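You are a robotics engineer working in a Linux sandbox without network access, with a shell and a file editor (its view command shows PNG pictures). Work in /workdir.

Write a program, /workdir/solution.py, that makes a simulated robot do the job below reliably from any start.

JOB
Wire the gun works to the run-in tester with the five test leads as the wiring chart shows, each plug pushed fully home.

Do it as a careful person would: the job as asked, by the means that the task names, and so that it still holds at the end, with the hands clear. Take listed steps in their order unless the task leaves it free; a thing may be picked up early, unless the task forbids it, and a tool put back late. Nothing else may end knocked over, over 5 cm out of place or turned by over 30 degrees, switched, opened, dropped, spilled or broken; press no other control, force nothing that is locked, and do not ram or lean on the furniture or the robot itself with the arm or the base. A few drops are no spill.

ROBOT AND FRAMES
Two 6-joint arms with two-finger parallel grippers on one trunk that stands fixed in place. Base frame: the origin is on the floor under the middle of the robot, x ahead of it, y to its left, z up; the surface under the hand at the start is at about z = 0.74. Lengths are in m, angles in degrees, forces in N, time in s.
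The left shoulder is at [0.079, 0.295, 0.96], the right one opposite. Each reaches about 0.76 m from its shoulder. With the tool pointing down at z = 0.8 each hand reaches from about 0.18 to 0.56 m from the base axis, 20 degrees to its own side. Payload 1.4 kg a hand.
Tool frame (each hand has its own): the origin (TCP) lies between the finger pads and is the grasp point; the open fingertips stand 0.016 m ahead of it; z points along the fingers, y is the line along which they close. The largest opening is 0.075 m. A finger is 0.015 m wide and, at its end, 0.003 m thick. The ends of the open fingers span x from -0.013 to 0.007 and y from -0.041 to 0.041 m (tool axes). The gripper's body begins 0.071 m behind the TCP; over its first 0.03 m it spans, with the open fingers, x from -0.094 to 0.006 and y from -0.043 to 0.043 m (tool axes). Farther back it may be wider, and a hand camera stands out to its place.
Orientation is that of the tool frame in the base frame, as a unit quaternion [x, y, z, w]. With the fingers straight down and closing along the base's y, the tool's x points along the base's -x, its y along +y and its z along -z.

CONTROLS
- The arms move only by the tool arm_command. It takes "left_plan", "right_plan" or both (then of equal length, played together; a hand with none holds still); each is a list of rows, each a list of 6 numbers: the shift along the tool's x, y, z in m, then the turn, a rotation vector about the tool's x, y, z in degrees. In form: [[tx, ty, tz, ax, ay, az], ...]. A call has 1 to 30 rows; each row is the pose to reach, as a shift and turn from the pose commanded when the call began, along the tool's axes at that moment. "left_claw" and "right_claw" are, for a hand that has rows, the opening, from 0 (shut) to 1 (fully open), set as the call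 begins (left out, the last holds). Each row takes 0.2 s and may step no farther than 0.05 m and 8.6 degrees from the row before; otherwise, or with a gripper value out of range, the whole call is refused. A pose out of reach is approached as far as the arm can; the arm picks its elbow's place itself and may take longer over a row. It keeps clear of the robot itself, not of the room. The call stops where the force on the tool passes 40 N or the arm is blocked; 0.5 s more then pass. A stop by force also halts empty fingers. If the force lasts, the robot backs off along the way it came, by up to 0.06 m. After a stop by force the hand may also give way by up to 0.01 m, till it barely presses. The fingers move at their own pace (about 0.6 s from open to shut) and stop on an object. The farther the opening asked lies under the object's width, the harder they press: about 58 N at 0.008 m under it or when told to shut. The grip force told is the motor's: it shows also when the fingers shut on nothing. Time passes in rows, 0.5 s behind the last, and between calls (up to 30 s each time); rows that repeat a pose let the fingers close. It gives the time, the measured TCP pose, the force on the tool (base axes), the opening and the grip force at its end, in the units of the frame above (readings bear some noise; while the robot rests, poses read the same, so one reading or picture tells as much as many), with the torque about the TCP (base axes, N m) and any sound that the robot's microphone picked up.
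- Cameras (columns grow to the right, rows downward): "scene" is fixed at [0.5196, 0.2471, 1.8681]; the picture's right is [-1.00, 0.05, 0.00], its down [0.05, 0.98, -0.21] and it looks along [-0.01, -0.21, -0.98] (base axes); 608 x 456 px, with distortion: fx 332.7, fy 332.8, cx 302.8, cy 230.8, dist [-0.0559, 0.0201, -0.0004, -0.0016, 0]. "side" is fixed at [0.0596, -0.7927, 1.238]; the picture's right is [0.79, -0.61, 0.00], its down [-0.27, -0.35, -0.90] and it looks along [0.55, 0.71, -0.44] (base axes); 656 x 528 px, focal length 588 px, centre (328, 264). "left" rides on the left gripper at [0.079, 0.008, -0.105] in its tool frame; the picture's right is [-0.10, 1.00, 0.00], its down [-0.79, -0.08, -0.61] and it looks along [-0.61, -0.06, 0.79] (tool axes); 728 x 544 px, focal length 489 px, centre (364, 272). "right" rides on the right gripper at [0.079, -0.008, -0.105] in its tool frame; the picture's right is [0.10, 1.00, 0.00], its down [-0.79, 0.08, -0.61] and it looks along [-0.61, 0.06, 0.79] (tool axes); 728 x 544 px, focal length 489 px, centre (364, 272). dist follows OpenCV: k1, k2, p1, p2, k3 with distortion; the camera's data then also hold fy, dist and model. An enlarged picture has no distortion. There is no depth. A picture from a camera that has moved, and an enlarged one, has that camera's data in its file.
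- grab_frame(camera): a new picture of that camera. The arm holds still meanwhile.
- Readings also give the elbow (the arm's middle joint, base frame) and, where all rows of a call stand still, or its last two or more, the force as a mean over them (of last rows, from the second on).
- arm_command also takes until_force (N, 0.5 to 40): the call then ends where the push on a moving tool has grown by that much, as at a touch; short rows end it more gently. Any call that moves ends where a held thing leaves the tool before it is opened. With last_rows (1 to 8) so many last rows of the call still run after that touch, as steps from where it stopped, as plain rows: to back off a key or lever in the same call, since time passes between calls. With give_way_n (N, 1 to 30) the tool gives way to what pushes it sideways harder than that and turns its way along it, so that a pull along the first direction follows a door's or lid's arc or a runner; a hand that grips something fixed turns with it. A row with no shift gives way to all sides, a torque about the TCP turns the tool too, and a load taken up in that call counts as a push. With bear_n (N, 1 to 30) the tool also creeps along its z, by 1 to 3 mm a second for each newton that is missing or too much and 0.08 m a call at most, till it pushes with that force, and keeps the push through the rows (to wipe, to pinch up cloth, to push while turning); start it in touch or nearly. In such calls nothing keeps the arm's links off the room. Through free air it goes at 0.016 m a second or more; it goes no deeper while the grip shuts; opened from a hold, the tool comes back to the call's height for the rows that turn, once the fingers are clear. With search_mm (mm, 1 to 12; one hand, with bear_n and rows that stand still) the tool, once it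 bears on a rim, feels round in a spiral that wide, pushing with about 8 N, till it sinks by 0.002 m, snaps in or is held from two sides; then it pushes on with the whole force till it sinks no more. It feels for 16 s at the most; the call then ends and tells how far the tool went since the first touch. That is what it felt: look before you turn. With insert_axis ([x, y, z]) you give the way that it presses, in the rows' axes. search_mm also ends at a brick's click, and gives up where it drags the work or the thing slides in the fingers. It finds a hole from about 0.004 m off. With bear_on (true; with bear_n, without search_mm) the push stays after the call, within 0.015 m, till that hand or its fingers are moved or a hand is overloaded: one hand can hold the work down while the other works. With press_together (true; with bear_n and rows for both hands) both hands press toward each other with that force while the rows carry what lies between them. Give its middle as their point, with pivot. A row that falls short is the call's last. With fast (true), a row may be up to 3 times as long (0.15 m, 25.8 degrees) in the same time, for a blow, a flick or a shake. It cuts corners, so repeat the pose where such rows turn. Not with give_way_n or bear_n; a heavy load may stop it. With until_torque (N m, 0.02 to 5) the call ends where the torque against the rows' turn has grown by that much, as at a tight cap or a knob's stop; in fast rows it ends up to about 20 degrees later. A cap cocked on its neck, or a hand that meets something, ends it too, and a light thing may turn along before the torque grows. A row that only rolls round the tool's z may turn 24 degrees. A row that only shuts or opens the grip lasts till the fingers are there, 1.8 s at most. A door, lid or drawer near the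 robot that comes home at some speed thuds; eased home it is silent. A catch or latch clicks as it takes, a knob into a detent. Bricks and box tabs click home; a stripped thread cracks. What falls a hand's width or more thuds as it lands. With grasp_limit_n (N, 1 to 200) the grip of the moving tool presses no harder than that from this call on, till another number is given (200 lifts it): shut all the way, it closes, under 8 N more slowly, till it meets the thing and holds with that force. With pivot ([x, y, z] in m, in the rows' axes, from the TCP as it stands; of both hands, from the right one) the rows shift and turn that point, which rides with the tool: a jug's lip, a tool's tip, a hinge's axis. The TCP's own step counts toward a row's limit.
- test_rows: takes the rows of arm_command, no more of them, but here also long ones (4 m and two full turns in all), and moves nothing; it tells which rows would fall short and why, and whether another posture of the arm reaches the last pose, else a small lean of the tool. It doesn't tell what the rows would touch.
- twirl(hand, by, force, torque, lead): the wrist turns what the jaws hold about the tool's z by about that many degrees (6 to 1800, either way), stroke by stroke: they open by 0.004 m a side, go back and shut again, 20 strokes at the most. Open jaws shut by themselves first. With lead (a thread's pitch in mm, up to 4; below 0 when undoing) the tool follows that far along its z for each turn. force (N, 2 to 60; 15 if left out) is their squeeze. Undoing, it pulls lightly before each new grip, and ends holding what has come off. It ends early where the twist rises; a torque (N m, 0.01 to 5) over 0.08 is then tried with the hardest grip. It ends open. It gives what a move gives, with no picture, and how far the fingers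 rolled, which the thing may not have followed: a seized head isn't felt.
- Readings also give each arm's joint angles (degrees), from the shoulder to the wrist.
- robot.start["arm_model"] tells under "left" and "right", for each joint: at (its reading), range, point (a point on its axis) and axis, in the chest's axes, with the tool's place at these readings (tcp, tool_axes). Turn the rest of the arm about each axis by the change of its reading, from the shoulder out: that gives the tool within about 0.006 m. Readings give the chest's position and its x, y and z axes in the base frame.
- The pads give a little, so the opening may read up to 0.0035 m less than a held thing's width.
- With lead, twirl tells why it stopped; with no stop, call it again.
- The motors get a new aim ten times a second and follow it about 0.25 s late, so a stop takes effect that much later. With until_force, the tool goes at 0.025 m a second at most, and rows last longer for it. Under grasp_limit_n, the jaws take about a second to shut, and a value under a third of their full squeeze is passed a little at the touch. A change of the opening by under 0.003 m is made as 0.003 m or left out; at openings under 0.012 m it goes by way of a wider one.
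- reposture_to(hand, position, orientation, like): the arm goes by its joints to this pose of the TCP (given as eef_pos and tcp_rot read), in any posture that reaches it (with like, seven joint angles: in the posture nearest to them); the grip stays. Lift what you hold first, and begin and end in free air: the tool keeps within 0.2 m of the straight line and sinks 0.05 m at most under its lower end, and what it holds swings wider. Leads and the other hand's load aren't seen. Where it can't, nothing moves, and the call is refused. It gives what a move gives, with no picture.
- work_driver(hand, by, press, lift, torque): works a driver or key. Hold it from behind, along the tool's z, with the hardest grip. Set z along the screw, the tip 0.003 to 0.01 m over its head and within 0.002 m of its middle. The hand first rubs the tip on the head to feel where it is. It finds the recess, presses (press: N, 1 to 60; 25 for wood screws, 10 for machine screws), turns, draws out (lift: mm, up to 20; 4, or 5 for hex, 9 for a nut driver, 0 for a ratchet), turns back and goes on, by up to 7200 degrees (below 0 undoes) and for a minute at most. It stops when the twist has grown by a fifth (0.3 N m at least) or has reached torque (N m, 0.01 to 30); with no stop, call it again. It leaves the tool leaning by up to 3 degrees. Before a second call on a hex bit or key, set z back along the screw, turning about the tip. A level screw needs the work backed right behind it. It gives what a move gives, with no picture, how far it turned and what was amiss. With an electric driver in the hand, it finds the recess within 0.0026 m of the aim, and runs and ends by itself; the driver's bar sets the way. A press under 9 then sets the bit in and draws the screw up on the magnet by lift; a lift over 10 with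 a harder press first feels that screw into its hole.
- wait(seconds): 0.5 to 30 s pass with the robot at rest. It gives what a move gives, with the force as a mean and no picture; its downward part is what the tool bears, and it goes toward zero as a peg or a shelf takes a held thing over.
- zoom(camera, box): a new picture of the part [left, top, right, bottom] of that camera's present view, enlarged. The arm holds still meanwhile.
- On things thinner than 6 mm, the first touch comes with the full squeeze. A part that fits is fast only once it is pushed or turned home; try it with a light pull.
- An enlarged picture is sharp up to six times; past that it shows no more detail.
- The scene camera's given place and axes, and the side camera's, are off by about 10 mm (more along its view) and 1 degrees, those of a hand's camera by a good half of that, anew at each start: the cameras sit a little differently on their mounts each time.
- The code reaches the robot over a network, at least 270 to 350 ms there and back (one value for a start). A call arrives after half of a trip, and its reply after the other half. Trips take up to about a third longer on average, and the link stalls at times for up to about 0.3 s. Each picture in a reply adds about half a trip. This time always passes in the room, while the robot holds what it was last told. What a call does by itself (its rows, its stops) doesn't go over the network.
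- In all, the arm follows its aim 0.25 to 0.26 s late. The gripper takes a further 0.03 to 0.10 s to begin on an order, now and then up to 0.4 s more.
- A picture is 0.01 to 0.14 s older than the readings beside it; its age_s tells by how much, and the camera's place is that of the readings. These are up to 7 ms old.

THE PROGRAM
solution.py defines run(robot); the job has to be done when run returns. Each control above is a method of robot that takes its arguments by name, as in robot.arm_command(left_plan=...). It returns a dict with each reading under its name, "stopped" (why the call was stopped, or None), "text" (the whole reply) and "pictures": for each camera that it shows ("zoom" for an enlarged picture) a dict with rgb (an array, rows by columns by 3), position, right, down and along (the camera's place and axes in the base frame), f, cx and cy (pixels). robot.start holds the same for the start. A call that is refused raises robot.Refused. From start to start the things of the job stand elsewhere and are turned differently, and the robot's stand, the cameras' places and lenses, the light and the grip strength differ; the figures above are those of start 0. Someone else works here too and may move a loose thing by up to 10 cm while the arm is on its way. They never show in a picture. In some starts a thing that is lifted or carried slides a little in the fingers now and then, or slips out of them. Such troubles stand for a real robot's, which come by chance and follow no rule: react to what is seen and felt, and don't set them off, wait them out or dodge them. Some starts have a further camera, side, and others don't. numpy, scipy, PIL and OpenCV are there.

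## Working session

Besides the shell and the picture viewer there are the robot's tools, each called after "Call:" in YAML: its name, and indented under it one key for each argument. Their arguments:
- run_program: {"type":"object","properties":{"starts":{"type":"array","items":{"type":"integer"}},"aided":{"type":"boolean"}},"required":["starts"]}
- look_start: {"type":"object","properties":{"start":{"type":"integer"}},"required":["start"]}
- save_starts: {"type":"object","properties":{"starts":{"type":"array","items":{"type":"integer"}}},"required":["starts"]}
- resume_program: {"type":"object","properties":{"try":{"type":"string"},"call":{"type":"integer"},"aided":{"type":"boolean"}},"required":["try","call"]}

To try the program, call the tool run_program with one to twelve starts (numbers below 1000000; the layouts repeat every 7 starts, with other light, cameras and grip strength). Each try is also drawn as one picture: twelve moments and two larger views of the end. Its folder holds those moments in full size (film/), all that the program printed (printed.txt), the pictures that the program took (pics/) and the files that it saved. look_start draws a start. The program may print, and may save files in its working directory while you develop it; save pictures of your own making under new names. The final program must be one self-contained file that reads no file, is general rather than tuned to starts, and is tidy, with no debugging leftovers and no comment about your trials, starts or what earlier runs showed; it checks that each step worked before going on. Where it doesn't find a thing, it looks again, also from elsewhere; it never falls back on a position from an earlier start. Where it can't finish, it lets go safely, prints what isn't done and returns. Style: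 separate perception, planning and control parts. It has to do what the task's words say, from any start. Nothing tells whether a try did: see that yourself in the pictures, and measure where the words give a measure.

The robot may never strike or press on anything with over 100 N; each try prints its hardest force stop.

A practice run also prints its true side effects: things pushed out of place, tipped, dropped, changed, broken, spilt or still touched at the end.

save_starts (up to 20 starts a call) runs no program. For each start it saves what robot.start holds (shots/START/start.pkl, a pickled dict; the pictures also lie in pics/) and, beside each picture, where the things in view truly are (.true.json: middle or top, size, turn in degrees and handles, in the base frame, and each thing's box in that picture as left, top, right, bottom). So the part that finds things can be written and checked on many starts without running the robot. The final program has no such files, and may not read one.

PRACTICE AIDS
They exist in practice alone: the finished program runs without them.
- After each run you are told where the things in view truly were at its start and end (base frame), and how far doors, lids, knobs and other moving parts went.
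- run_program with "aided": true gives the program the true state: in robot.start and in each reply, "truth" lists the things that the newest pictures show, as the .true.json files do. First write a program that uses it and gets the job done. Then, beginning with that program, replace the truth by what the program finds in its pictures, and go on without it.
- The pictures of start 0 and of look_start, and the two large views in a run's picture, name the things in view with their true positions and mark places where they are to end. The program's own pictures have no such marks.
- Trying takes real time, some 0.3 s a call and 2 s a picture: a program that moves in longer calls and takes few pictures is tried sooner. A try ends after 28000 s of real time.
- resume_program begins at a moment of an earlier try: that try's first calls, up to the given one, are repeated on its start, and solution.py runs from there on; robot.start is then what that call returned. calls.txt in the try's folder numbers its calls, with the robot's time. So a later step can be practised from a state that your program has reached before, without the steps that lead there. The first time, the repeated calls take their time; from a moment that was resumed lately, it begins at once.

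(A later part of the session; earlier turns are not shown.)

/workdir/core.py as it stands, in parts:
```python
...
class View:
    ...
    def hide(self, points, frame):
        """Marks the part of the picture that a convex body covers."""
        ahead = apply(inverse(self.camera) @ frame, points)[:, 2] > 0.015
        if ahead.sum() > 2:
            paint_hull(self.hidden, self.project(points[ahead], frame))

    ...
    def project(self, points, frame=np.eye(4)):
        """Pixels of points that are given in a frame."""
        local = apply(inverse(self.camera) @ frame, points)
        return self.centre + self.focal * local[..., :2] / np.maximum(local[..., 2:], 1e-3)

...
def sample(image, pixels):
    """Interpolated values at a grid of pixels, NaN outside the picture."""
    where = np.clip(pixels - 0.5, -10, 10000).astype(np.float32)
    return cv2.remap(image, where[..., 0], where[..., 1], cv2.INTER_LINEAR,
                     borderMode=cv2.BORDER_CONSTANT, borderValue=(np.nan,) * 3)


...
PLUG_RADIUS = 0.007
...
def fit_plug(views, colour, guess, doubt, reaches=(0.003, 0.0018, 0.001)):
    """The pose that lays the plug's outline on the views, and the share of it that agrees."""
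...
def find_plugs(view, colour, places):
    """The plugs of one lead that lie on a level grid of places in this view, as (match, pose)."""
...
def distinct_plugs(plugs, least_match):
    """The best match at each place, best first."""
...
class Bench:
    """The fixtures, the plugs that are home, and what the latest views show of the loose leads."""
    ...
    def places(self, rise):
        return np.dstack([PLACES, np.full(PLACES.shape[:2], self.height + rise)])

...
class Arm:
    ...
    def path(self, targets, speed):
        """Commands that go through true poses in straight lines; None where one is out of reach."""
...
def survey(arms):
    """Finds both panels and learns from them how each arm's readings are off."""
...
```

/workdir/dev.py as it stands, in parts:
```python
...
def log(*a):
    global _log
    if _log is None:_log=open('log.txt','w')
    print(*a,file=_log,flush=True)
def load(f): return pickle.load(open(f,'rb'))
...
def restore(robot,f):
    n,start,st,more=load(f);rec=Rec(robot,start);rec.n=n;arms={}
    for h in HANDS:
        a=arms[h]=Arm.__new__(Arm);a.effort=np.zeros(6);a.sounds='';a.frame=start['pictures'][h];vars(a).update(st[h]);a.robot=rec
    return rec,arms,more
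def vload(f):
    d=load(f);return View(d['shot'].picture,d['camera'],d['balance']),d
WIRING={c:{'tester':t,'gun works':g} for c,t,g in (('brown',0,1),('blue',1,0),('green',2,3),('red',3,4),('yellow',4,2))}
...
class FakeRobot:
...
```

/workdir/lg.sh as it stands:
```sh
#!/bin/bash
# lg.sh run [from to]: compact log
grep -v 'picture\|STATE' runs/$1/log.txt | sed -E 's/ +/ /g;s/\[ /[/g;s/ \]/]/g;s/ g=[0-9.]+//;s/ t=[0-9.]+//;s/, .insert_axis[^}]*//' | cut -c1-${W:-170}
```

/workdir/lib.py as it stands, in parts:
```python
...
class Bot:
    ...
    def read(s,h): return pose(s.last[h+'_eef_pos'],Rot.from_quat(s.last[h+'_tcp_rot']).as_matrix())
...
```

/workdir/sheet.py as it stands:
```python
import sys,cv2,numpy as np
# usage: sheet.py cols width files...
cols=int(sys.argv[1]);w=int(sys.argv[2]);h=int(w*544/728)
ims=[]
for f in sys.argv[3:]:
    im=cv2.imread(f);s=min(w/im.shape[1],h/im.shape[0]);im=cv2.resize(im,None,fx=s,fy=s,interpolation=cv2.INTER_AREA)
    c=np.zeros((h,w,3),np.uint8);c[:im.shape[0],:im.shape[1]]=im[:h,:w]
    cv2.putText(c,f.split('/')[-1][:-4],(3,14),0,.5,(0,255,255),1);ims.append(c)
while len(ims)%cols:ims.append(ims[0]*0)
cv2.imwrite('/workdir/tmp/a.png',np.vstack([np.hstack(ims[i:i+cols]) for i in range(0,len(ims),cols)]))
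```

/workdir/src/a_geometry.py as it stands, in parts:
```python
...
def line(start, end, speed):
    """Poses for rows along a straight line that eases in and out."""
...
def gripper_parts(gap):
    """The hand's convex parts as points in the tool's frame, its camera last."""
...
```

View /workdir/tmp/a.png

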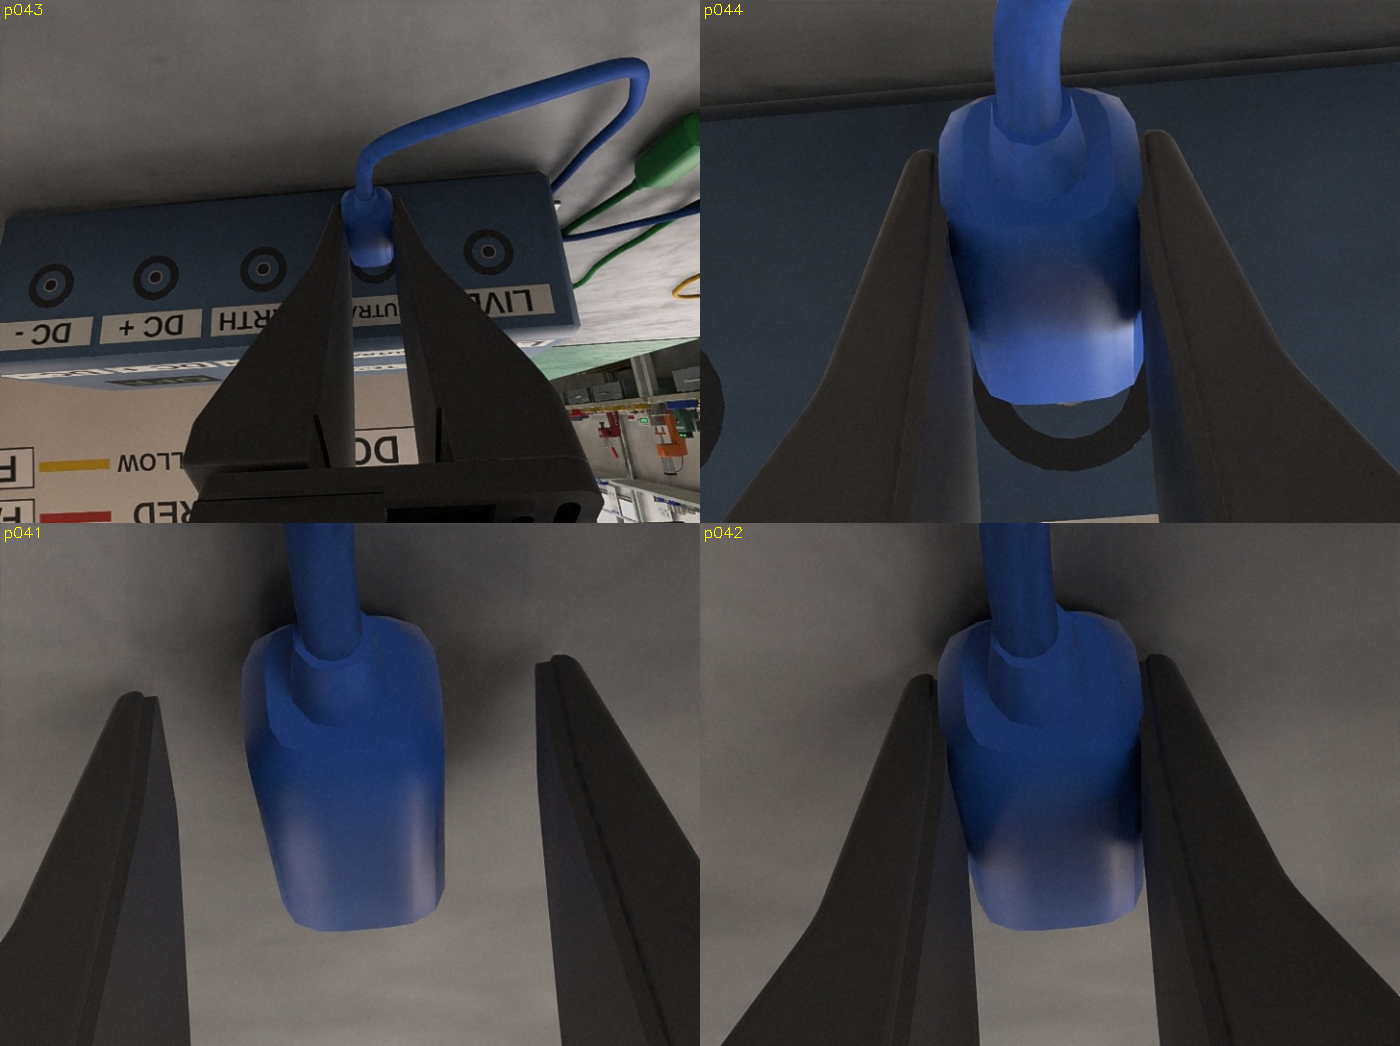

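```bash
cd /workdir && grep -l search_mm *.py; grep -l search_mm runs/*/log.txt | head; for r in 0 2 6 1 3 4; do echo == $r; grep -E "STEP plug_in|> tip|> entered|> pressed" runs/019_start$r/log.txt | sed -E 's/ +/ /g;s/\[ /[/g' | awk '/STEP/{print $2,$3,$4,$(NF-2);next} /tip/{a=b;b=$3" "$4" "$5;next} /entered/{print "   ",a,"|",b,"|",$3,$4,$5} /pressed/{print "      ",$0}' | cut -c1-150; done | head -120
```

```text
runs/009_start0/log.txt
== 0
plug_in blue left tester
    [-1.8 0.2 1.6 | [0.6 -0.1 0. | [2.5 1.5 -0.5
    [-3.9 -0.4 0.9 | [0.9 0.4 -1. | [3.9 2.3 -2.4
    [-1.9 -0.8 1.1 | [-0.6 -0.6 0.7 | [3.5 1. 0.2
    [-2.9 -0.8 1.1 | [1.1 -0.6 -0. | [1.3 0.6 -0.7
    [-3. -0.3 -0.1 | [-0.9 1.9 -0.4 | [-0.6 3.7 -1.
    [-3.1 0.8 1. | [-0.1 1.1 -2.8 | [1.8 2. -4.1
    [-3.7 -1. 0.4 | [-3.4 0.3 -3.5 | [-5.8 2.4 -5.1
plug_in blue left tester
    [-1.1 -1.1 1.1 | [1.4 0. 0.4 | [2.3 1.6 -0.8
    [-2.9 0.1 0.4 | [0.8 0.5 -1.3 | [1.6 2.1 -2.1
    [-3.2 -0.4 1.8 | [-1.9 -1.2 -2.6 | [-3.8 1.3 -4.4
    [-2.9 -0.1 0.8 | [0.5 -1.1 0. | [-0.4 0.4 -0.7
    [-4.1 -0.6 1.3 | [-1.3 -0.5 -2.6 | [-3.5 0.8 -3.4
    [-3.2 -0.3 1.4 | [0.2 0.7 -2.9 | [-0. 1.7 -3.7
    [-3.6 0.6 0.6 | [-1.9 -0.1 -2.9 | [-4.1 1.7 -4.4
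plug_in blue left tester
    [-3.1 -1.4 1.7 | [0.4 0. 0.4 | [-0.1 1.5 -0.6
    [-3.5 0.1 0.9 | [0.5 0.6 -1.4 | [1.4 2.1 -2.6
    [-4.1 0.1 0.1 | [-1.1 0.5 0.1 | [-0.4 2.7 0.3
    [-3.5 -1.1 0.9 | [-0. -0.4 -0.1 | [0.6 1. -1.2
    [-2.9 -0.3 1.6 | [-2.5 -0.8 -4. | [-4.7 0.7 -4.8
    [-4.4 -0.4 1.5 | [0.2 0.5 -2. | [-0.6 1.7 -3.6
    [-3.9 0.2 0.8 | [-2.9 0.3 -4.1 | [-5.4 1.8 -5.3
plug_in blue left tester
    [-3.8 0.8 1. | [0.7 -0.4 0.3 | [1.7 1.8 -0.7
    [-2.5 -0.9 1.6 | [0.1 0.7 -0.7 | [2.1 2.2 -2.1
    [-2.7 0.8 0.8 | [-0.9 0.2 0.5 | [0.7 1.8 -0.1
    [-3.3 0.6 1.4 | [0.6 -1.1 -0.5 | [2.9 0.5 -1.7
    [-4.2 0.7 0.6 | [-1.9 1.7 -1.5 | [-3.9 3.1 -2.7
    [-4.6 -0.4 0.4 | [0.3 0.5 -2.1 | [2.8 1.8 -3.7
    [-3.2 0.2 1.1 | [-2.1 0.4 -2.1 | [-4.3 1.8 -4.6
plug_in blue left tester
    [-4. 0.6 0.9 | [0.2 -0.2 0.3 | [0.9 1.6 -0.3
    [-2.8 -0.9 1.1 | [0.9 0.9 -1.1 | [0.5 2.5 -2.7
    [-3.6 -1. 1. | [-1.6 0.3 0.2 | [-0.6 2.2 0.6
    [-3.5 -0.6 0.6 | [-0.1 -0.3 0.1 | [-0.7 1.1 -0.4
    [-3.8 -0.7 0.8 | [-2.6 -1.1 -2. | [-4.9 0.3 -3.2
    [-3. -0.9 1.4 | [-0.1 0.2 -2.3 | [2.2 1.1 -3.1
    [-2.6 -0.9 1.1 | [-2.4 0.2 -3.2 | [-4.6 1.8 -4.4
plug_in blue left tester
    [-2. -0.7 1.7 | [0.7 0.4 0.2 | [3.5 1.5 -0.3
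    [-1.5 -2.3 2.3 | [0.7 0.5 -1.3 | [2.4 2.3 -2.4
    [-4.1 0.9 0.7 | [-0.2 0.3 0.6 | [4. 1.9 0.2
        > pressed 13.0 heard: snap [8.3 3.3 -3.2 1.4 2.3 0.2]
plug_in blue left works
    [-3.1 0.2 -0. | [1.8 0.8 0.3 | [6.5 3.4 -0.6
        > pressed 13.0 heard: snap [12.5 6. -2.1 1.9 1.4 0.2]
plug_in green left tester
    [-2.6 -0. 0.3 | [0.8 -0.4 0. | [3.5 2. -1.2
    [-3. -1.2 0.9 | [0.6 1. -2.3 | [0.6 2.8 -2.9
    [-3.7 0.4 -0. | [0.4 0.3 0.8 | [4.4 2.5 -0.4
        > pressed 13.0 heard: snap [9.1 4.1 -3.9 1.2 1. 0.5]
== 2
plug_in brown right works
    [-2.4 -0.1 0.2 | [-0.1 -0. -0.5 | [0. -2.6 -0.
    [-3.3 -0.3 1.2 | [0.9 -0.4 -1. | [0.3 -2.9 -1.9
    [-2. 0.6 1.9 | [-0.2 -0.5 1. | [-0. -3.3 0.8
    [-2.7 0.1 0.9 | [0.9 -2. -0. | [0.4 -4.9 -0.5
    [-2.2 1.8 2.2 | [-1.9 -1.4 -1.9 | [-3.9 -3.9 -3.1
    [-2.4 -0.2 2.1 | [0. -0.6 -1.8 | [-0.4 -3.6 -3.1
    [-3.9 0.2 2.4 | [-1.2 0. -2.4 | [-3.3 -2.5 -3.3
plug_in brown right works
    [-2.1 -0.4 1.8 | [0.2 -0.3 0. | [2.9 -3. -0.2
    [-4.2 0.2 1.3 | [1.3 0. -1.2 | [4. -2.7 -2.
        > pressed 13.0 heard: snap [8.5 -5.1 -2.5 -1. 3. -0.3]
plug_in brown right tester
    [-3.7 0.2 1.3 | [1.2 -1.1 -0.1 | [6.7 -3.8 -1.5
        > pressed 13.0 heard: snap [13.6 -7. -2.7 -2.6 1.7 -0.2]
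== 6
plug_in blue left tester
    [-3.8 -1.9 1.3 | [1.1 -0.3 -0.3 | [2. 1.5 -0.3
    [-4.3 -1.1 0.7 | [-0.3 -0.2 -0.4 | [1. 1.4 -2.7
    [-4.3 0.9 1.4 | [-1.3 -0.5 -3.6 | [-3.7 0.9 -5.1
    [-3.9 -0.4 0.6 | [-0.5 -0.5 -0.5 | [1.8 0.4 -1.2
    [-2.5 -0.9 0.4 | [-2.2 -0.5 -1.6 | [-4.2 1.1 -3.4
    [-2.8 -0.5 -0.1 | [-1.4 -0.2 -2.6 | [3. 2.7 -4.
    [-3.8 -0.4 2. | [-2.3 -0.1 -2. | [-4.5 1.3 -3.9
plug_in blue left tester
    [-3.2 -1.5 1.5 | [1. -0.1 -0.1 | [0.7 1.8 -0.7
    [-3.7 -0.2 2.4 | [1.3 -0.4 -1.5 | [1.7 1.2 -2.6
    [-3.4 -3.3 1.8 | [-0.2 -0.1 0.1 | [4.3 1.8 0.2
        > pressed 13.0 heard: snap [12.1 0. -0.1 0.2 2.4 0.2]
plug_in blue left works
    [-2.9 -0.3 0.8 | [1.6 -0.4 -0.1 | [7.5 2.5 -0.6
        > pressed 13.0 heard: snap [13.9 5. -2.3 1.8 1.9 0.2]
plug_in red right works
    [-2.7 0.6 -0.1 | [-1.5 1.1 -0.1 | [0.6 -2. -2.2
    [-3.4 0.7 0.4 | [-0.4 0. -1.4 | [0.2 -1.8 -3.9
    [-3.4 1. 0.5 | [-2.1 -0.3 -2.2 | [-7.1 -2.3 -5.4
    [-3.8 0. 0.6 | [-1.5 -0.9 -0.8 | [-3.4 -3.6 -2.2
    [-4.1 1. 1.5 | [0.4 1.1 -0.3 | [-0.2 -0.5 -2.9
    [-2.9 1.6 0.9 | [-0. -0.3 -2.2 | [-3.2 -1.8 -5.1
    [-2.8 0.3 0.7 | [-2. 0.7 -2.9 | [-7.2 -0.6 -5.8
plug_in red right works
plug_in red right works
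plug_in red right works
plug_in red right works
plug_in red right works
plug_in red right works
plug_in green left tester
    [-3.9 0.2 0.7 | [1. -0.1 0.2 | [3.9 1.8 -0.8
    [-3.2 -0.7 0.4 | [0.9 0.9 -1. | [0.9 3. -2.4
    [-5.5 -1.4 0. | [-1.6 -0.9 -2.3 | [-3.5 1.1 -4.
    [-4.3 0. 0.7 | [0.4 -0.5 0.1 | [-0.8 1.3 -0.7
    [-4.6 1. 0.4 | [-1.8 1.2 -2.9 | [-3.8 3. -4.5
    [-3.3 0.7 2.2 | [-0.2 0.4 -2.2 | [0.4 2. -3.7
    [-3.1 -0.4 0.4 | [-2.5 1.1 -2.4 | [-4.5 3.2 -3.8
plug_in green left tester
    [-3. 1. 0.5 | [1. 0.6 0.7 | [4.3 2.3 -0.7
        > pressed 13.0 heard: snap [8.9 3.8 -2.6 1.2 2.8 0. ]
plug_in green right works
    [-3.9 -0. 0.2 | [-0.8 -0.3 -0.6 | [-3.2 -3. -1.9
    [-3.8 1. 1.1 | [0.8 -0.9 -1.7 | [-3.1 -3.7 -3.7
    [-2.2 0.8 1. | [-1. 0.1 0.5 | [1.2 -3.7 -0.8
    [-4.7 1. 0.7 | [-2. 0.6 -4.2 | [-6.8 -2.1 -6.7
    [-2.9 -0.8 0.7 | [-2.1 0.7 -0.8 | [-6. -1.9 -3.4
    [-3.8 2. 0.9 | [-0.3 -0.5 -2.4 | [-0.6 -3.5 -5.1
    [-2.8 1.3 -0.3 | [-2.4 0.3 -3.1 | [-6.9 -2.5 -5.8
```

```bash
cd /workdir && export OMP_NUM_THREADS=1 && grep -n -B3 -A8 "STEP drag" runs/019_start0/log.txt | sed -n 1,14p | cut -c1-150; python - <<'E'
from dev import *
import json
j=json.load(open('shots/0/pics/000_scene.true.json')) if os.path.exists('shots/0/pics/000_scene.true.json') else None
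print(str(j)[:1200])
ims=[]
for run,k,c in (('019_start0',37,'blue'),('019_start2',37,'brown')):
    v,d=vload(f'runs/{run}/p{k:03d}.pkl')
    print(v.rgb.shape,v.focal)
E
python sheet.py 2 600 runs/019_start0/p037.jpg runs/019_start2/p037.jpg
```

```text
77-  c76 t=126.1 r n=5 [ 0.2816 -0.1039  0.9374] [  0.1 -10.6  -0.3] e=[ 1.4 -3.5 -2.6 -0.3  0.6  0.2] F=[ 1.9 -0.8  0.2] gap=0.0748 g=0.1 
78-  c77 picture 35
79-STATE s77 at call 77
80:STEP drag blue left [0.3629 0.2716] -166 True 3 -> [0.39 0.06] [-150, -139, -109, -103] t 126.1
81-  c78 t=133.8 r n=11 [ 0.2681 -0.4582  0.9509] [ 0.1 -0.3 -0.2] e=[-1.9  1.3  0.8 -0.2  0.2 -0. ] F=[-0.9  0.3  0.1] gap=0.0748 g=0.1 
82-  c79 t=136.8 l n=11 [0.3769 0.2761 0.8149] [14.   3.2 -0.4] e=[-0.   0.2  2.1 -0.4 -0.3  0. ] F=[-0.2 -0.2  0.3] gap=0.05 g=0.1 
83-  c80 picture 36
84-  c81 t=138.9 l n=3 [0.377  0.2749 0.7844] [13.7  3.2 -0.2] e=[-0.5  0.8  1.6 -0.2 -0.2  0.3] F=[0.9 1.  0.8] gap=0.0281 g=0.0 
85-  c82 picture 37
86-    > zoom 0.89 [-0.5  0.9 -2.5  0.4  1.7 -0.1]
87-  c83 t=141.1 l n=4 [0.3792 0.2714 0.7621] [12.9  3.  -0. ] e=[-0.4 -0.   1.3 -0.2 -0.2  0.1] F=[-0.6  1.   0.6] gap=0.0281 g=0.0 
88-  c84 t=142.6 l n=3 [0.3805 0.2715 0.7557] [12.8  3.  -0. ] e=[ 1.6 -0.6  1.7 -0.2 -0.1 -0.1] F=[0.1 0.1 1.1] gap=0.0281 g=0.0 
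--
1241-  c767 t=1176.0 l n=5 [0.2804 0.1051 0.9387] [ -0.3 -10.4   0.7] e=[ 0.2  4.4 -1.4  0.6  0.4 -0.4] F=[ 1.7 -0.3  1.3] gap=0.0746 g=0.0 
{'time_s': 0.0, 'things': [{'name': 'brown test lead', 'centre': [0.541, -0.326, 0.743], 'corners': [[0.648, -0.31, 0.742], [0.413, -0.301, 0.747], [0.413, -0.349, 0.747], [0.642, -0.352, 0.742]], 'top_z': 0.747, 'box': [260, 125, 326, 144]}, {'name': 'brown plug', 'centre': [0.388, -0.349, 0.747], 'size': [0.014, 0.014, 0.054], 'yaw': 36.0, 'tilt': 90, 'foot_top_z': [0.74, 0.754], 'box': [326, 123, 340, 128]}, {'name': 'brown plug', 'centre': [0.388, -0.301, 0.747], 'size': [0.014, 0.014, 0.054], 'yaw': 40.0, 'tilt': 90, 'foot_top_z': [0.74, 0.754], 'box': [326, 136, 341, 141]}, {'name': 'blue test lead', 'centre': [0.532, 0.314, 0.749], 'corners': [[0.641, 0.306, 0.745], [0.639, 0.343, 0.745], [0.402, 0.321, 0.747], [0.413, 0.274, 0.747]], 'top_z': 0.759, 'box': [265, 300, 339, 328]}, {'name': 'blue plug', 'centre': [0.389, 0.269, 0.747], 'size': [0.014, 0.014, 0.054], 'yaw': 49.0, 'tilt': 90, 'foot_top_z': [0.74, 0.754]}, {'name': 'blue plug', 'centre': [0.378, 0.316, 0.747], 'size': [0.014, 0.014, 0.054], 'yaw': 11.0, 'tilt': 90, 'foot_top_z': [0.74, 0.754], 'box': [338, 310, 354, 316]}, {'name': 'green test lead', 'centre': [0.62, 0.291, 0.743], 'corners': [[0.728, 0.296, 0.74
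(544, 728, 3) 1651.9
(544, 728, 3) 1704.9
```

View /workdir/tmp/a.png

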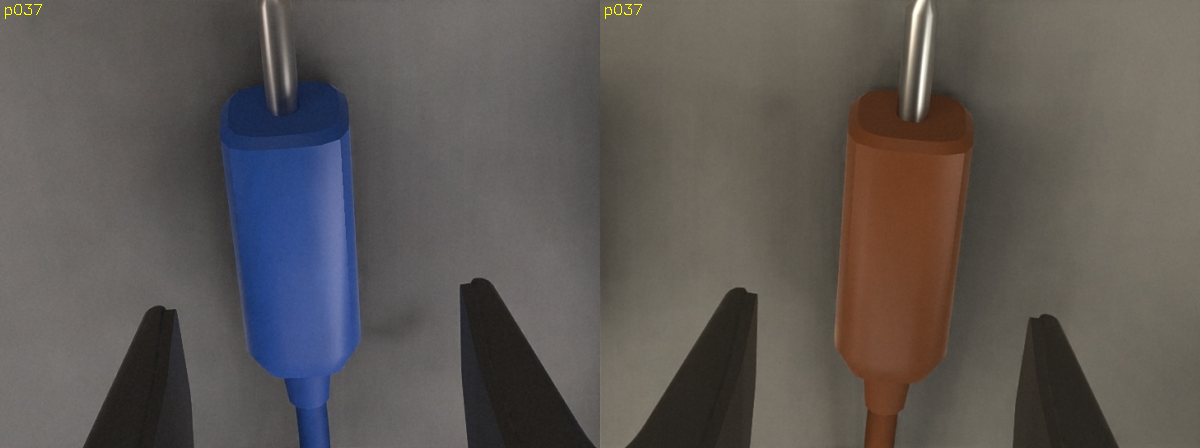

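```bash
cd /workdir && export OMP_NUM_THREADS=1 && python - <<'E'
from dev import *
ims=[]
for run,k,c in (('019_start0',36,'blue'),('019_start2',36,'brown'),('019_start3',36,'brown'),('019_start4',36,'blue')):
    v,d=vload(f'runs/{run}/p{k:03d}.pkl')
    rec,arms,m=restore(FakeRobot(),f'runs/{run}/survey.state');b=Bench(m['panels'],WIRING)
    fits=distinct_plugs(find_plugs(v,c,b.places(PLUG_RADIUS)),.5)
    P=min((p for _,p in fits),key=lambda p:np.linalg.norm(p[:2,3]-d['tool'][:2,3]))
    x,y=np.meshgrid(np.arange(-.05,.03,.0001),np.arange(-.01,.01,.0001))
    im=np.nan_to_num(sample(v.rgb,v.project(np.stack([x,y,0*x],-1),P)))*1.4
    im=np.clip(im,0,255).astype(np.uint8)[:,:,::-1].copy()
    for mm in (0,10,14,16,18,20): cv2.line(im,(500+mm*10,0),(500+mm*10,70),(0,255,255),1)
    ims.append(im)
cv2.imwrite('tmp/a.png',np.vstack(ims))
E
```

```text
(no output)
```

View /workdir/tmp/a.png

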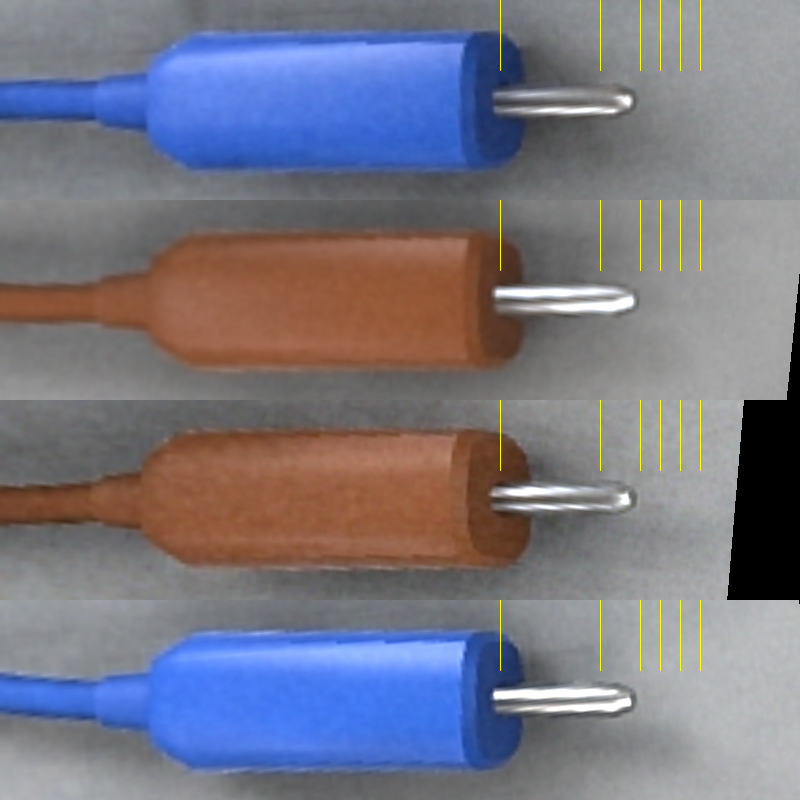

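```bash
cd /workdir && export OMP_NUM_THREADS=1 && cat > tmp/h.py <<'E'
import sys;sys.path.insert(0,'/workdir')
from dev import *
for s in range(7):
    run=f'runs/019_start{s}';L=open(run+'/log.txt').read().split('\n')
    rec,arms,m=restore(FakeRobot(),f'{run}/survey.state');b=Bench(m['panels'],WIRING)
    print(s,[p[:3,3] for p in m['panels'].values()]);out=[]
    for i,l in enumerate(L):
        if l.startswith('STEP') and l.split()[1] in('drag','plug_in'):
            c=l.split()[2];pics=[int(x.split()[-1]) for x in L[i:i+12] if 'picture' in x][:2]
            if len(pics)<2: continue
            v,d=vload(f'{run}/p{pics[1]:03d}.pkl')
            if v.focal<900: continue
            for part in gripper_parts(d['shot'].gap)[:-1]: v.hide(part,d['tool'])
            fits=distinct_plugs(find_plugs(v,c,b.places(PLUG_RADIUS-.003)),.4)
            if not fits: continue
            P,sh=fit_plug([v],c,fits[0][1],(.02,.02,.02,.02,.005,.05),(.003,.0018,.001,.001))
            out.append(f"{l.split()[1][0]}{l.split()[3][0]}{(m['panels']['tester'][2,3]-P[2,3])*1e3:.1f}({sh:.1f})")
    print('   ',*out)
E
python tmp/h.py
```

```text
0 [array([ 0.4712, -0.1514,  0.7726]), array([0.4695, 0.129 , 0.7727])]
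    dl26.9(0.9) pl27.0(0.9) pl27.4(0.9) pl27.2(0.9) pl27.1(0.9) pl27.2(0.9) pl27.3(0.9) dl24.7(0.9) pl26.4(0.9) dl26.9(0.9) pl22.5(0.5)
1 [array([ 0.478 , -0.1497,  0.7712]), array([0.4746, 0.1308, 0.7719])]
    dl27.2(0.9) dl25.2(0.9) pl26.8(0.9) dl27.1(0.9) pl27.5(0.9) dr27.9(0.9) dl28.3(0.9) pr26.1(0.9) dr25.4(0.9) pr25.7(0.9)
2 [array([ 0.4672, -0.1633,  0.7748]), array([0.4732, 0.1169, 0.7739])]
    dr25.7(0.8) pr25.6(0.9) pr25.7(0.9) dr25.1(0.8) pr25.7(0.9)
3 [array([ 0.4687, -0.1577,  0.7724]), array([0.4704, 0.1224, 0.7722])]
    dr26.9(0.9) pr27.4(0.9) dr24.1(0.9) pr26.1(0.8)
4 [array([ 0.4729, -0.1547,  0.7729]), array([0.4747, 0.1251, 0.7723])]
    dl26.3(0.9) dr27.3(0.9) pl26.1(0.9) dl25.2(0.9) pl26.4(0.9) dr26.5(0.9) pr25.8(0.9) dr24.5(0.9) pr25.3(0.9)
5 [array([ 0.4719, -0.1443,  0.7747]), array([0.4635, 0.1361, 0.7748])]
    dl27.1(0.9) dl26.8(0.9)
6 [array([ 0.4689, -0.1575,  0.7731]), array([0.4717, 0.1229, 0.773 ])]
    dl26.4(0.9) dl24.8(0.9) pl25.9(0.8) pl25.1(0.9) dl25.8(0.9) pl25.4(0.9) dr27.3(0.9) pr30.7(0.9) pr29.5(0.5) pr28.0(0.4) pr27.3(0.4) pr27.5(0.5) pr28.1(0.4) pr28.2(0.4) dl27.2(0.9) pl26.4(0.9) pl27.7(0.9) pr25.8(0.9) pr20.3(0.5)
```

```bash
cd /workdir && python - <<'E'
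import cv2,numpy as np
ims=[cv2.imread(f'runs/019_start0/{n}.png') for n in ('map0844drag','map0940pull','map1076pull')]
cv2.imwrite('tmp/a.png',np.vstack(ims))
E
W=170 ./lg.sh 019_start0 | awk '/STEP pull/{n++} n==1' | head -14
```

```text
STEP pull green left [0.2203 0.2443] -178 True 3 -> [0.24 0.18] [-122] t 1459.2
 c941 r n=11 [0.2702 -0.4585 0.9509] [0.2 -0.4 -0.1] e=[0.2 1. 0.8 -0.1 0.3 0.1] F=[-4.8 3.8 -2.5] gap=0.075 
 c942 l n=11 [0.235 0.2435 0.8115] [1.7 3.2 -0.3] e=[0.2 -1.9 2.6 -0.4 -0.2 -0.2] F=[-0.4 0.3 1.2] gap=0.0495 
 c944 l n=3 [0.2362 0.2441 0.7777] [1.5 3.1 -0.1] e=[-0.2 -1.2 3.9 -0.2 -0.1 -0.3] F=[0.3 -0.2 1.9] gap=0.0214 
 c945 l n=4 [0.2371 0.2441 0.7622] [1.3 3. -0.] e=[0. -1.5 7. -0.2 -0.1 -0.6] F=[0.3 1. 1.4] gap=0.0214 || left hand out of reach, approached as far as the arm can: row 3
 c946 l n=4 [0.237 0.2443 0.7623] [1.5 3. -0.] e=[0.5 -1.9 18.3 -0.2 -0.1 -0.9] F=[-0.2 -0.2 1.6] gap=0.0214 || left hand out of reach, approached as far as the arm can: 
 c947 l n=2 [0.2362 0.2446 0.762] [1.6 3. -0.] e=[-0.3 -1.4 18. -0.2 -0.1 -0.7] F=[0.6 0.9 0.8] gap=0.0 
 c948 l n=13 [0.2473 0.1914 0.7962] [57.9 2.8 -0.3] e=[-0.4 -1.7 17.4 -0.3 -0.2 -0.6] F=[0.4 0.7 -1.] gap=0.0 
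 c949 l n=3 [0.2465 0.1904 0.7874] [57.7 3.1 -0.1] e=[-1. -1.7 18.7 -0.1 -0.2 -0.4] F=[-0.1 0.7 1.1] gap=0.0 
 c950 l n=6 [0.2447 0.1915 0.7559] [57.5 2.7 0.1] e=[-1.6 -0.9 19.7 -0.2 0.1 -0.6] F=[-1.4 0.8 4.] gap=0.0 
 c951 l n=3 [0.2448 0.1915 0.7557] [57.8 2.7 0.3] e=[-4.1 -0.8 21.6 -0.3 0.6 -0.8] F=[-1.2 0.9 7.4] gap=0.0 
 c952 l n=2 [0.253 0.1879 0.7559] [58. 3. -1.] e=[4. -4.8 22.1 -0.8 -0.8 -0.7] F=[-0.1 0.5 4.4] gap=0.0281 
 c953 l n=4 [0.2499 0.1876 0.8271] [57.7 2.7 -0.5] e=[-3.3 -0.9 16.3 -0. 0.6 -0.5] F=[-1.1 2.1 -1.1] gap=0.0281 
 c954 l n=14 [0.2616 0.4174 0.9562] [-0.5 -9.7 0.1] e=[1.7 -2.4 16.2 0. -0.4 -0.4] F=[-6.3 -2.5 -3.4] gap=0.0746 
```

View /workdir/tmp/a.png

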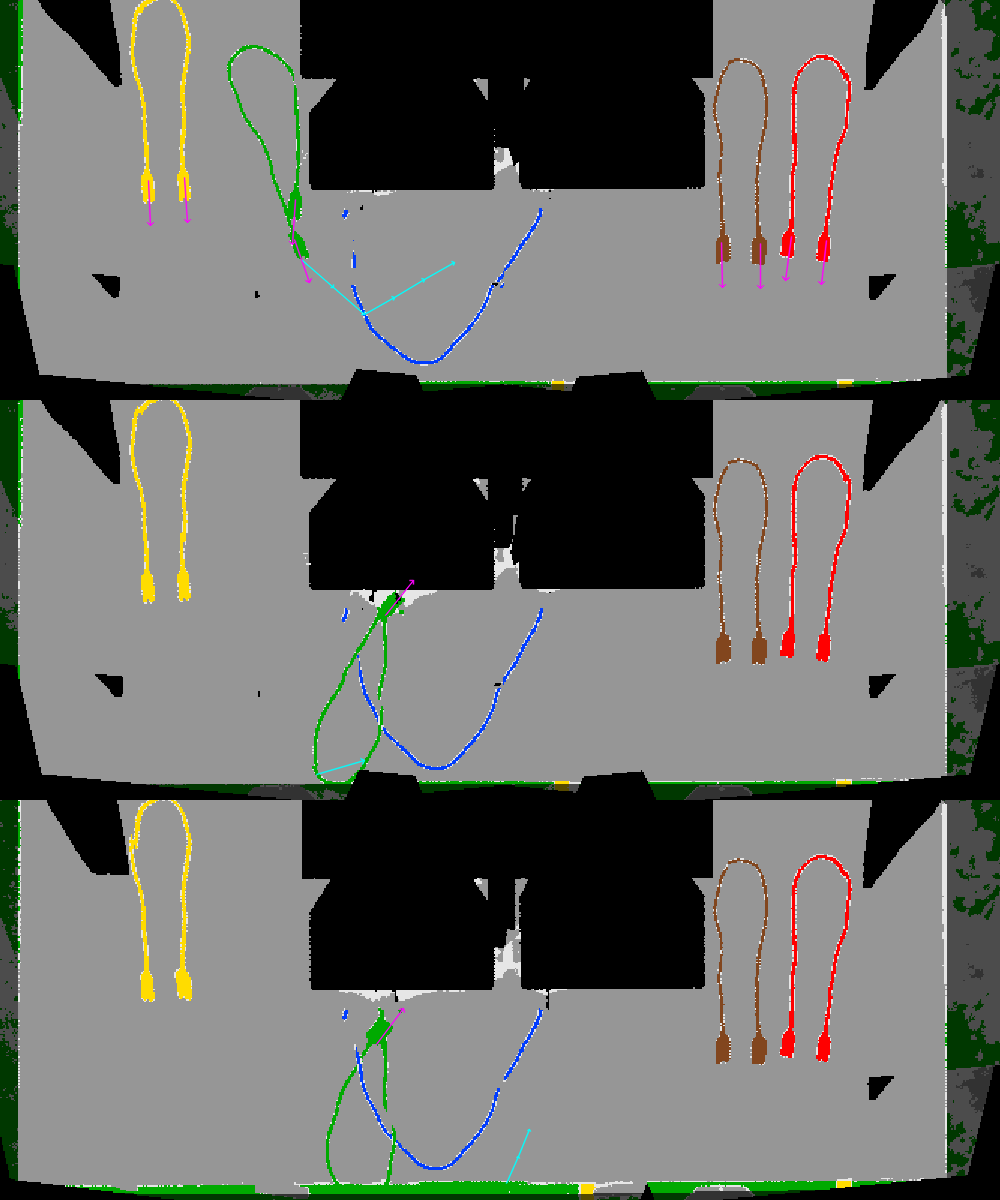

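```bash
cd /workdir && grep -h "out of reach" runs/019_start*/log.txt | sed -E 's/ +/ /g' | awk '{sub(/e=.*gap=/,"");print}' | cut -c1-330 | head -8; W=210 ./lg.sh 019_start3 | awk '/STEP plug_in/{n++} n==2' | sed -n '14,75p' | grep -A14 -B1 entered | tail -32
```

```text
 c945 t=1470.6 l n=4 [0.2371 0.2441 0.7622] [ 1.3 3. -0. ] 0.0214 g=0.2 || left hand out of reach, approached as far as the arm can: row 3 (row 3: the arm would meet the robot's body; short by 0.005 m and 0.0 degrees)
 c946 t=1471.6 l n=4 [0.237 0.2443 0.7623] [ 1.5 3. -0. ] 0.0214 g=0.0 || left hand out of reach, approached as far as the arm can: row 1 (row 1: the arm would meet the robot's body; short by 0.004 m and 0.0 degrees)
 c980 t=1528.3 l n=4 [0.2351 0.2442 0.7622] [ 3.2 3.1 -0.2] 0.0218 g=0.1 || left hand out of reach, approached as far as the arm can: row 1 (row 1: the arm would meet the robot's body; short by 0.004 m and 0.0 degrees)
 c1014 t=1586.0 l n=4 [0.2327 0.2447 0.7624] [1.3 3.2 0.1] 0.0218 g=0.0 || left hand out of reach, approached as far as the arm can: row 1 (row 1: the arm would meet the robot's body; short by 0.004 m and 0.0 degrees)
 c1048 t=1644.3 l n=4 [0.2275 0.2422 0.7623] [0.5 2.7 0.1] 0.0219 g=0.0 || left hand out of reach, approached as far as the arm can: row 1 (row 1: the arm would meet the robot's body; short by 0.005 m and 0.0 degrees)
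 c1053 t=1655.2 l n=4 [0.2216 0.1966 0.7565] [53.3 3.1 -0.2] 0.0 g=44.4 || left hand out of reach, approached as far as the arm can: row 2 (row 2: the arm would meet the robot's body; short by 0.007 m and 1.0 degrees)
 c1058 t=1663.8 l n=5 [0.3155 0.4591 1.0228] [-1.2 -2.2 0.5] 0.0 g=44.2 || left hand out of reach, approached as far as the arm can: row 3 (row 3: joint 4 at its end (1 is at the shoulder); short by 0.021 m and 1.0 degrees)
 c1078 t=1697.0 l n=17 [ 0.1416 -0.0389 0.8755] [-90.6 2.9 -1.5] 0.05 g=0.1 || left hand out of reach, approached as far as the arm can: row 16 (row 16: the arm would meet the robot's body; short by 0.005 m and 0.0 degrees)
 c177 r n=4 [0.4365 0.2024 0.7824] [-0.1 32.3 24.1] e=[-46.1 7.8 -28.5 -2.6 6.3 5.7] F=[-5.7 -1.4 -2.3] gap=0.013 
 > entered [6.8 -3.7 -1. -0.6 -0.2 -0.5]
 c178 r n=10 [0.4443 0.2045 0.7849] [-0.7 29.9 23.] e=[-82.6 25.3 -53.1 -5.7 15.2 12.6] F=[1.4 2.9 -0.7] gap=0.013 {'bear_n': 13.0} || stopped in row 10 (right hand): the arm was blocked; the commanded pose is 
 > pressed 13.0 heard: snap [14.2 -1.5 -0.2 -1.7 2. -0.1]
 c179 r n=2 [0.4459 0.2024 0.7826] [-0.8 30.1 22.9] e=[1.7 -2.1 -2.3 -0.1 -0.2 -0.2] F=[1.6 1.5 -0.5] gap=0.0279 
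 c180 r n=2 [0.449 0.2035 0.7877] [-0.9 30.9 22.9] e=[4.4 -0.8 2.9 -0.1 -0.9 -0.6] F=[-0.9 -1.7 0.1] gap=0.0279 
 c181 r n=4 [0.4296 0.2035 0.8282] [-1.2 31.9 22.4] e=[5.5 0.5 0.9 -0.4 -1. -0.6] F=[1.8 2.9 -0.3] gap=0.0279 
PRINT Trying again, as the right hand cannot reach its goal.
 c182 r n=2 [0.4296 0.2035 0.8281] [-1.2 31.8 22.3] e=[5.5 0.5 0.8 -0.5 -1. -0.6] F=[2.5 2.8 -0.8] gap=0.0279 
 c183 r n=3 [0.433 0.2021 0.8558] [-1.7 32.6 22.] e=[3.2 -0.6 -2. -0.4 -0.8 -0.8] F=[-0.1 -1. -1.8] gap=0.0279 
 c184 r n=17 [0.2523 -0.4178 0.9411] [-1.1 -8.8 -0.2] e=[-7.3 1.2 1.1 -0.4 -1.3 -1.1] F=[-1.6 0.7 0.2] gap=0.0748 
 c186 r n=5 [0.3604 -0.4797 0.9763] [-1.3 1.5 -0.6] e=[-9.4 -0.9 6.5 -0.8 -1.5 -1.3] F=[-2.5 1.2 -1.6] gap=0.0 
 c188 r n=5 [0.4399 -0.4014 0.9691] [-1.2 9. -0.3] e=[-9.5 -1.2 9.2 -0.4 -1. -1.] F=[-2.4 0. -0.9] gap=0.075 
 c190 r n=8 [0.3774 -0.1583 0.9728] [-1. 1.6 -0.2] e=[-2.2 2.3 3. -0.2 -1.7 -0.9] F=[-1.8 -1.1 -0.6] gap=0.0 
 c192 r n=5 [0.2763 -0.1009 0.9396] [-1. -9.3 -1.1] e=[-3.6 -0.2 -0.6 -1.1 -0.8 -0.9] F=[2.3 1. 0.4] gap=0.075 
 c194 r n=11 [0.2586 -0.4555 0.9563] [-1.2 0.8 -0.4] e=[-11.4 3.5 6.4 -0.6 -0.9 -1.2] F=[-0.1 1.2 0.8] gap=0.075 
```

```bash
cd /workdir && W=210 ./lg.sh 019_start3 | tail -32 | head -12; W=170 ./lg.sh 019_start5 | tail -34; python - <<'E'
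import pickle
s=pickle.load(open('shots/0/start.pkl','rb'))
print(s['arm_model']['left'])
E
```

```text
 rec.limit=limit;job=Job(arms,b);job.active=arms.get(m.get('active'));job.wire()
 ~~~~~~~~^^
 File "/workdir/core.py", line 1667, in wire
 self.connect(colour)
 ~~~~~~~~~~~~^^^^^^^^
 File "/workdir/core.py", line 1651, in connect
 self.advance(colour, kind)
 ~~~~~~~~~~~~^^^^^^^^^^^^^^
 File "/workdir/core.py", line 1643, in advance
 return self.pull(colour, *plan)
 ~~~~~~~~~^^^^^^^^^^^^^^^
 File "/workdir/dev.py", line 85, in g
 c109 l n=3 [0.4007 0.0146 0.7602] [60.5 12.1 -0.] e=[1. 0.8 3.8 -0. -0.3 -0.1] F=[0. 0.2 -0.1] gap=0.028 
 c110 l n=2 [0.4006 0.0145 0.7593] [60.5 12.2 0.1] e=[0.9 0.7 2.9 0.2 -0.2 -0.1] F=[-1.2 0.9 1.3] gap=0.0132 
 > grasp [0.3 -0.9 -0.9 3.7 0.8 -0.2]
 c111 l n=19 [0.3617 -0.1062 0.7873] [53. 11.6 -0.5] e=[2.4 1. 1.6 -0.3 -0.5 0.3] F=[-2.2 2.4 -0.3] gap=0.0128 
 c112 l n=3 [0.3612 -0.1034 0.7762] [53. 11.6 -0.] e=[-0.6 1.6 2.5 0.1 -0.1 0.1] F=[-4.2 4.9 0.4] gap=0.0128 
 c113 l n=3 [0.3626 -0.1053 0.7602] [52.9 11.7 0.1] e=[-0.8 3.4 3.4 0.5 -0.4 0.1] F=[-0.9 0.9 1.] gap=0.0128 
 c114 l n=2 [0.3619 -0.1053 0.7593] [52.9 11.5 0.3] e=[-1.5 3.4 2.4 0.5 -0.1 0.1] F=[-1.7 2.4 -0.1] gap=0.028 
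 c115 l n=4 [0.3626 -0.1049 0.8127] [52.8 11.6 0.3] e=[0.7 -0.8 -1.1 -0.2 0. -0.1] F=[7.7 -10.4 -0.1] gap=0.028 
Traceback (most recent call last):
 File "/workdir/dev.py", line 94, in main
 rec.limit=limit;job=Job(arms,b);job.active=arms.get(m.get('active'));job.wire()
 ~~~~~~~~^^
 File "/workdir/core.py", line 1667, in wire
 self.connect(colour)
 ~~~~~~~~~~~~^^^^^^^^
 File "/workdir/core.py", line 1651, in connect
 self.advance(colour, kind)
 ~~~~~~~~~~~~^^^^^^^^^^^^^^
 File "/workdir/core.py", line 1636, in advance
 for _ in chain([None], self.look_round()):
 ~~~~~^^^^^^^^^^^^^^^^^^^^^^^^^^^
 File "/workdir/core.py", line 1570, in look_round
 scan(self.use(arm), self.bench)
 ~~~~^^^^^^^^^^^^^^^^^^^^^^^^^^^
 File "/workdir/core.py", line 1293, in scan
 arm.travel(target, opening=opening)
 ~~~~~~~~~~^^^^^^^^^^^^^^^^^^^^^^^^^
 File "/workdir/core.py", line 1134, in travel
 self.move(*(start + end if self.path(start + end, 0.22) else start + [easy] + end), opening=opening)
 ~~~~~~~~~^^^^^^^^^^^^^^^^^^^^^^^^^^^^^^^^^^^^^^^^^^^^^^^^^^^^^^^^^^^^^^^^^^^^^^^^^^^^^^^^^^^^^^^^^^^
 File "/workdir/core.py", line 1123, in move
 raise Setback(f"the {self.hand} hand cannot reach its goal")
core.Setback: the left hand cannot reach its goal

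{'at': [14.93, 11.75, 0.01, 90.49, 77.43, 90.26, 14.99], 'range': [[-148.0, 173.0], [-88.0, 118.0], [0.0, 0.0], [2.0, 175.0], [-88.0, 88.0], [2.0, 178.0], [-118.0, 118.0]], 'point': [[0.06, 0.3, -0.0409], [0.0793, 0.2948, 0.0], [0.0793, 0.2948, 0.0], [0.1313, 0.281, 0.2585], [0.3749, 0.216, 0.2652], [0.4135, 0.2058, 0.1914], [0.3756, 0.216, 0.1559]], 'axis': [[0.0, 0.0, -1.0], [0.2576, 0.9662, 0.0], [0.0, 0.0, 0.0], [0.2576, 0.9662, 0.0], [0.2576, 0.9662, 0.0], [0.9662, -0.2576, 0.0058], [-0.0068, -0.0028, 1.0]], 'slides': [False, False, False, False, False, False, False], 'tcp': [0.3324, 0.2164, 0.0246], 'tool_axes': [[-1.0, -0.0011, -0.0068], [-0.0011, 1.0, 0.0028], [0.0068, 0.0028, -1.0]]}
```

```bash
cd /workdir && W=150 ./lg.sh 019_start6 | awk '/STEP plug_in red/{n++} n==2' | head -12; grep -A8 "STATE s558" runs/019_start6/log.txt | grep picture; python - <<'E'
import cv2,numpy as np,re
L=open('runs/019_start6/log.txt').read().split('\n');i=[k for k,l in enumerate(L) if 'STATE s558' in l][0]
p=[int(l.split()[-1]) for l in L[i:i+14] if 'picture' in l]
a=[cv2.resize(cv2.imread(f'runs/019_start6/p{k:03d}.jpg'),(500,374)) for k in p[:2]]
ims=[cv2.imread(f'runs/019_start6/{n}.png') for n in ('map0414drag','map0558plug')]
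cv2.imwrite('tmp/a.png',np.vstack(ims+[np.hstack(a)]))
E
```

```text
STEP plug_in red right [0.5108 -0.4653] -38 gun works t 875.2
 c559 r n=16 [0.4863 -0.4483 0.8163] [-37.8 32.9 -0.1] e=[-3.2 -1.4 2.7 -0.3 0.1 0.2] F=[0.7 0.7 0.1] gap=0.05 
 c561 r n=3 [0.4821 -0.447 0.7867] [-37.2 33.2 -0.1] e=[-5. -1.9 3.1 -0.3 -0.2 -0.1] F=[-0.4 0.1 -0.1] gap=0.028 
 > zoom 0.58 [-8.3 -0.2 2.2 2.6 7.9 0.7]
 c563 r n=4 [0.4796 -0.4444 0.7662] [-36.6 32.7 0.1] e=[-5.8 -2.8 1.4 -0. 0. -0.3] F=[0.9 -0.2 1.2] gap=0.028 
 c564 r n=3 [0.4796 -0.4434 0.7603] [-36.2 32.8 0.] e=[-6.1 -3.1 0.7 0.1 0.2 -0.1] F=[-0.7 0.8 1.5] gap=0.028 
 > zoom 0.57 [5. -0.2 -3.4 -0. 0.5 -1.8]
 c566 r n=3 [0.4839 -0.4436 0.7566] [-37.8 33.1 0.1] e=[-6.6 -1.7 0.1 0.2 0.2 0.4] F=[-1.2 -0.7 2.6] gap=0.028 
 c567 r n=2 [0.4843 -0.4438 0.7569] [-38.3 33.1 0.1] e=[-6.2 -1.9 0.5 0.2 0.1 -0.1] F=[0.1 0.1 1.4] gap=0.0178 
 > grasp [0.5 -0.5 0.1 2.2 8.6 -0.1]
PRINT Trying again, as the red plug is not properly between the fingers.
 c568 r n=2 [0.4844 -0.4437 0.7568] [-38.4 33. 0.1] e=[-6.1 -1.9 0.4 0.2 0.2 -0.2] F=[-1.7 0.6 0.9] gap=0.0276 
  c560 picture 138
  c562 picture 139
```

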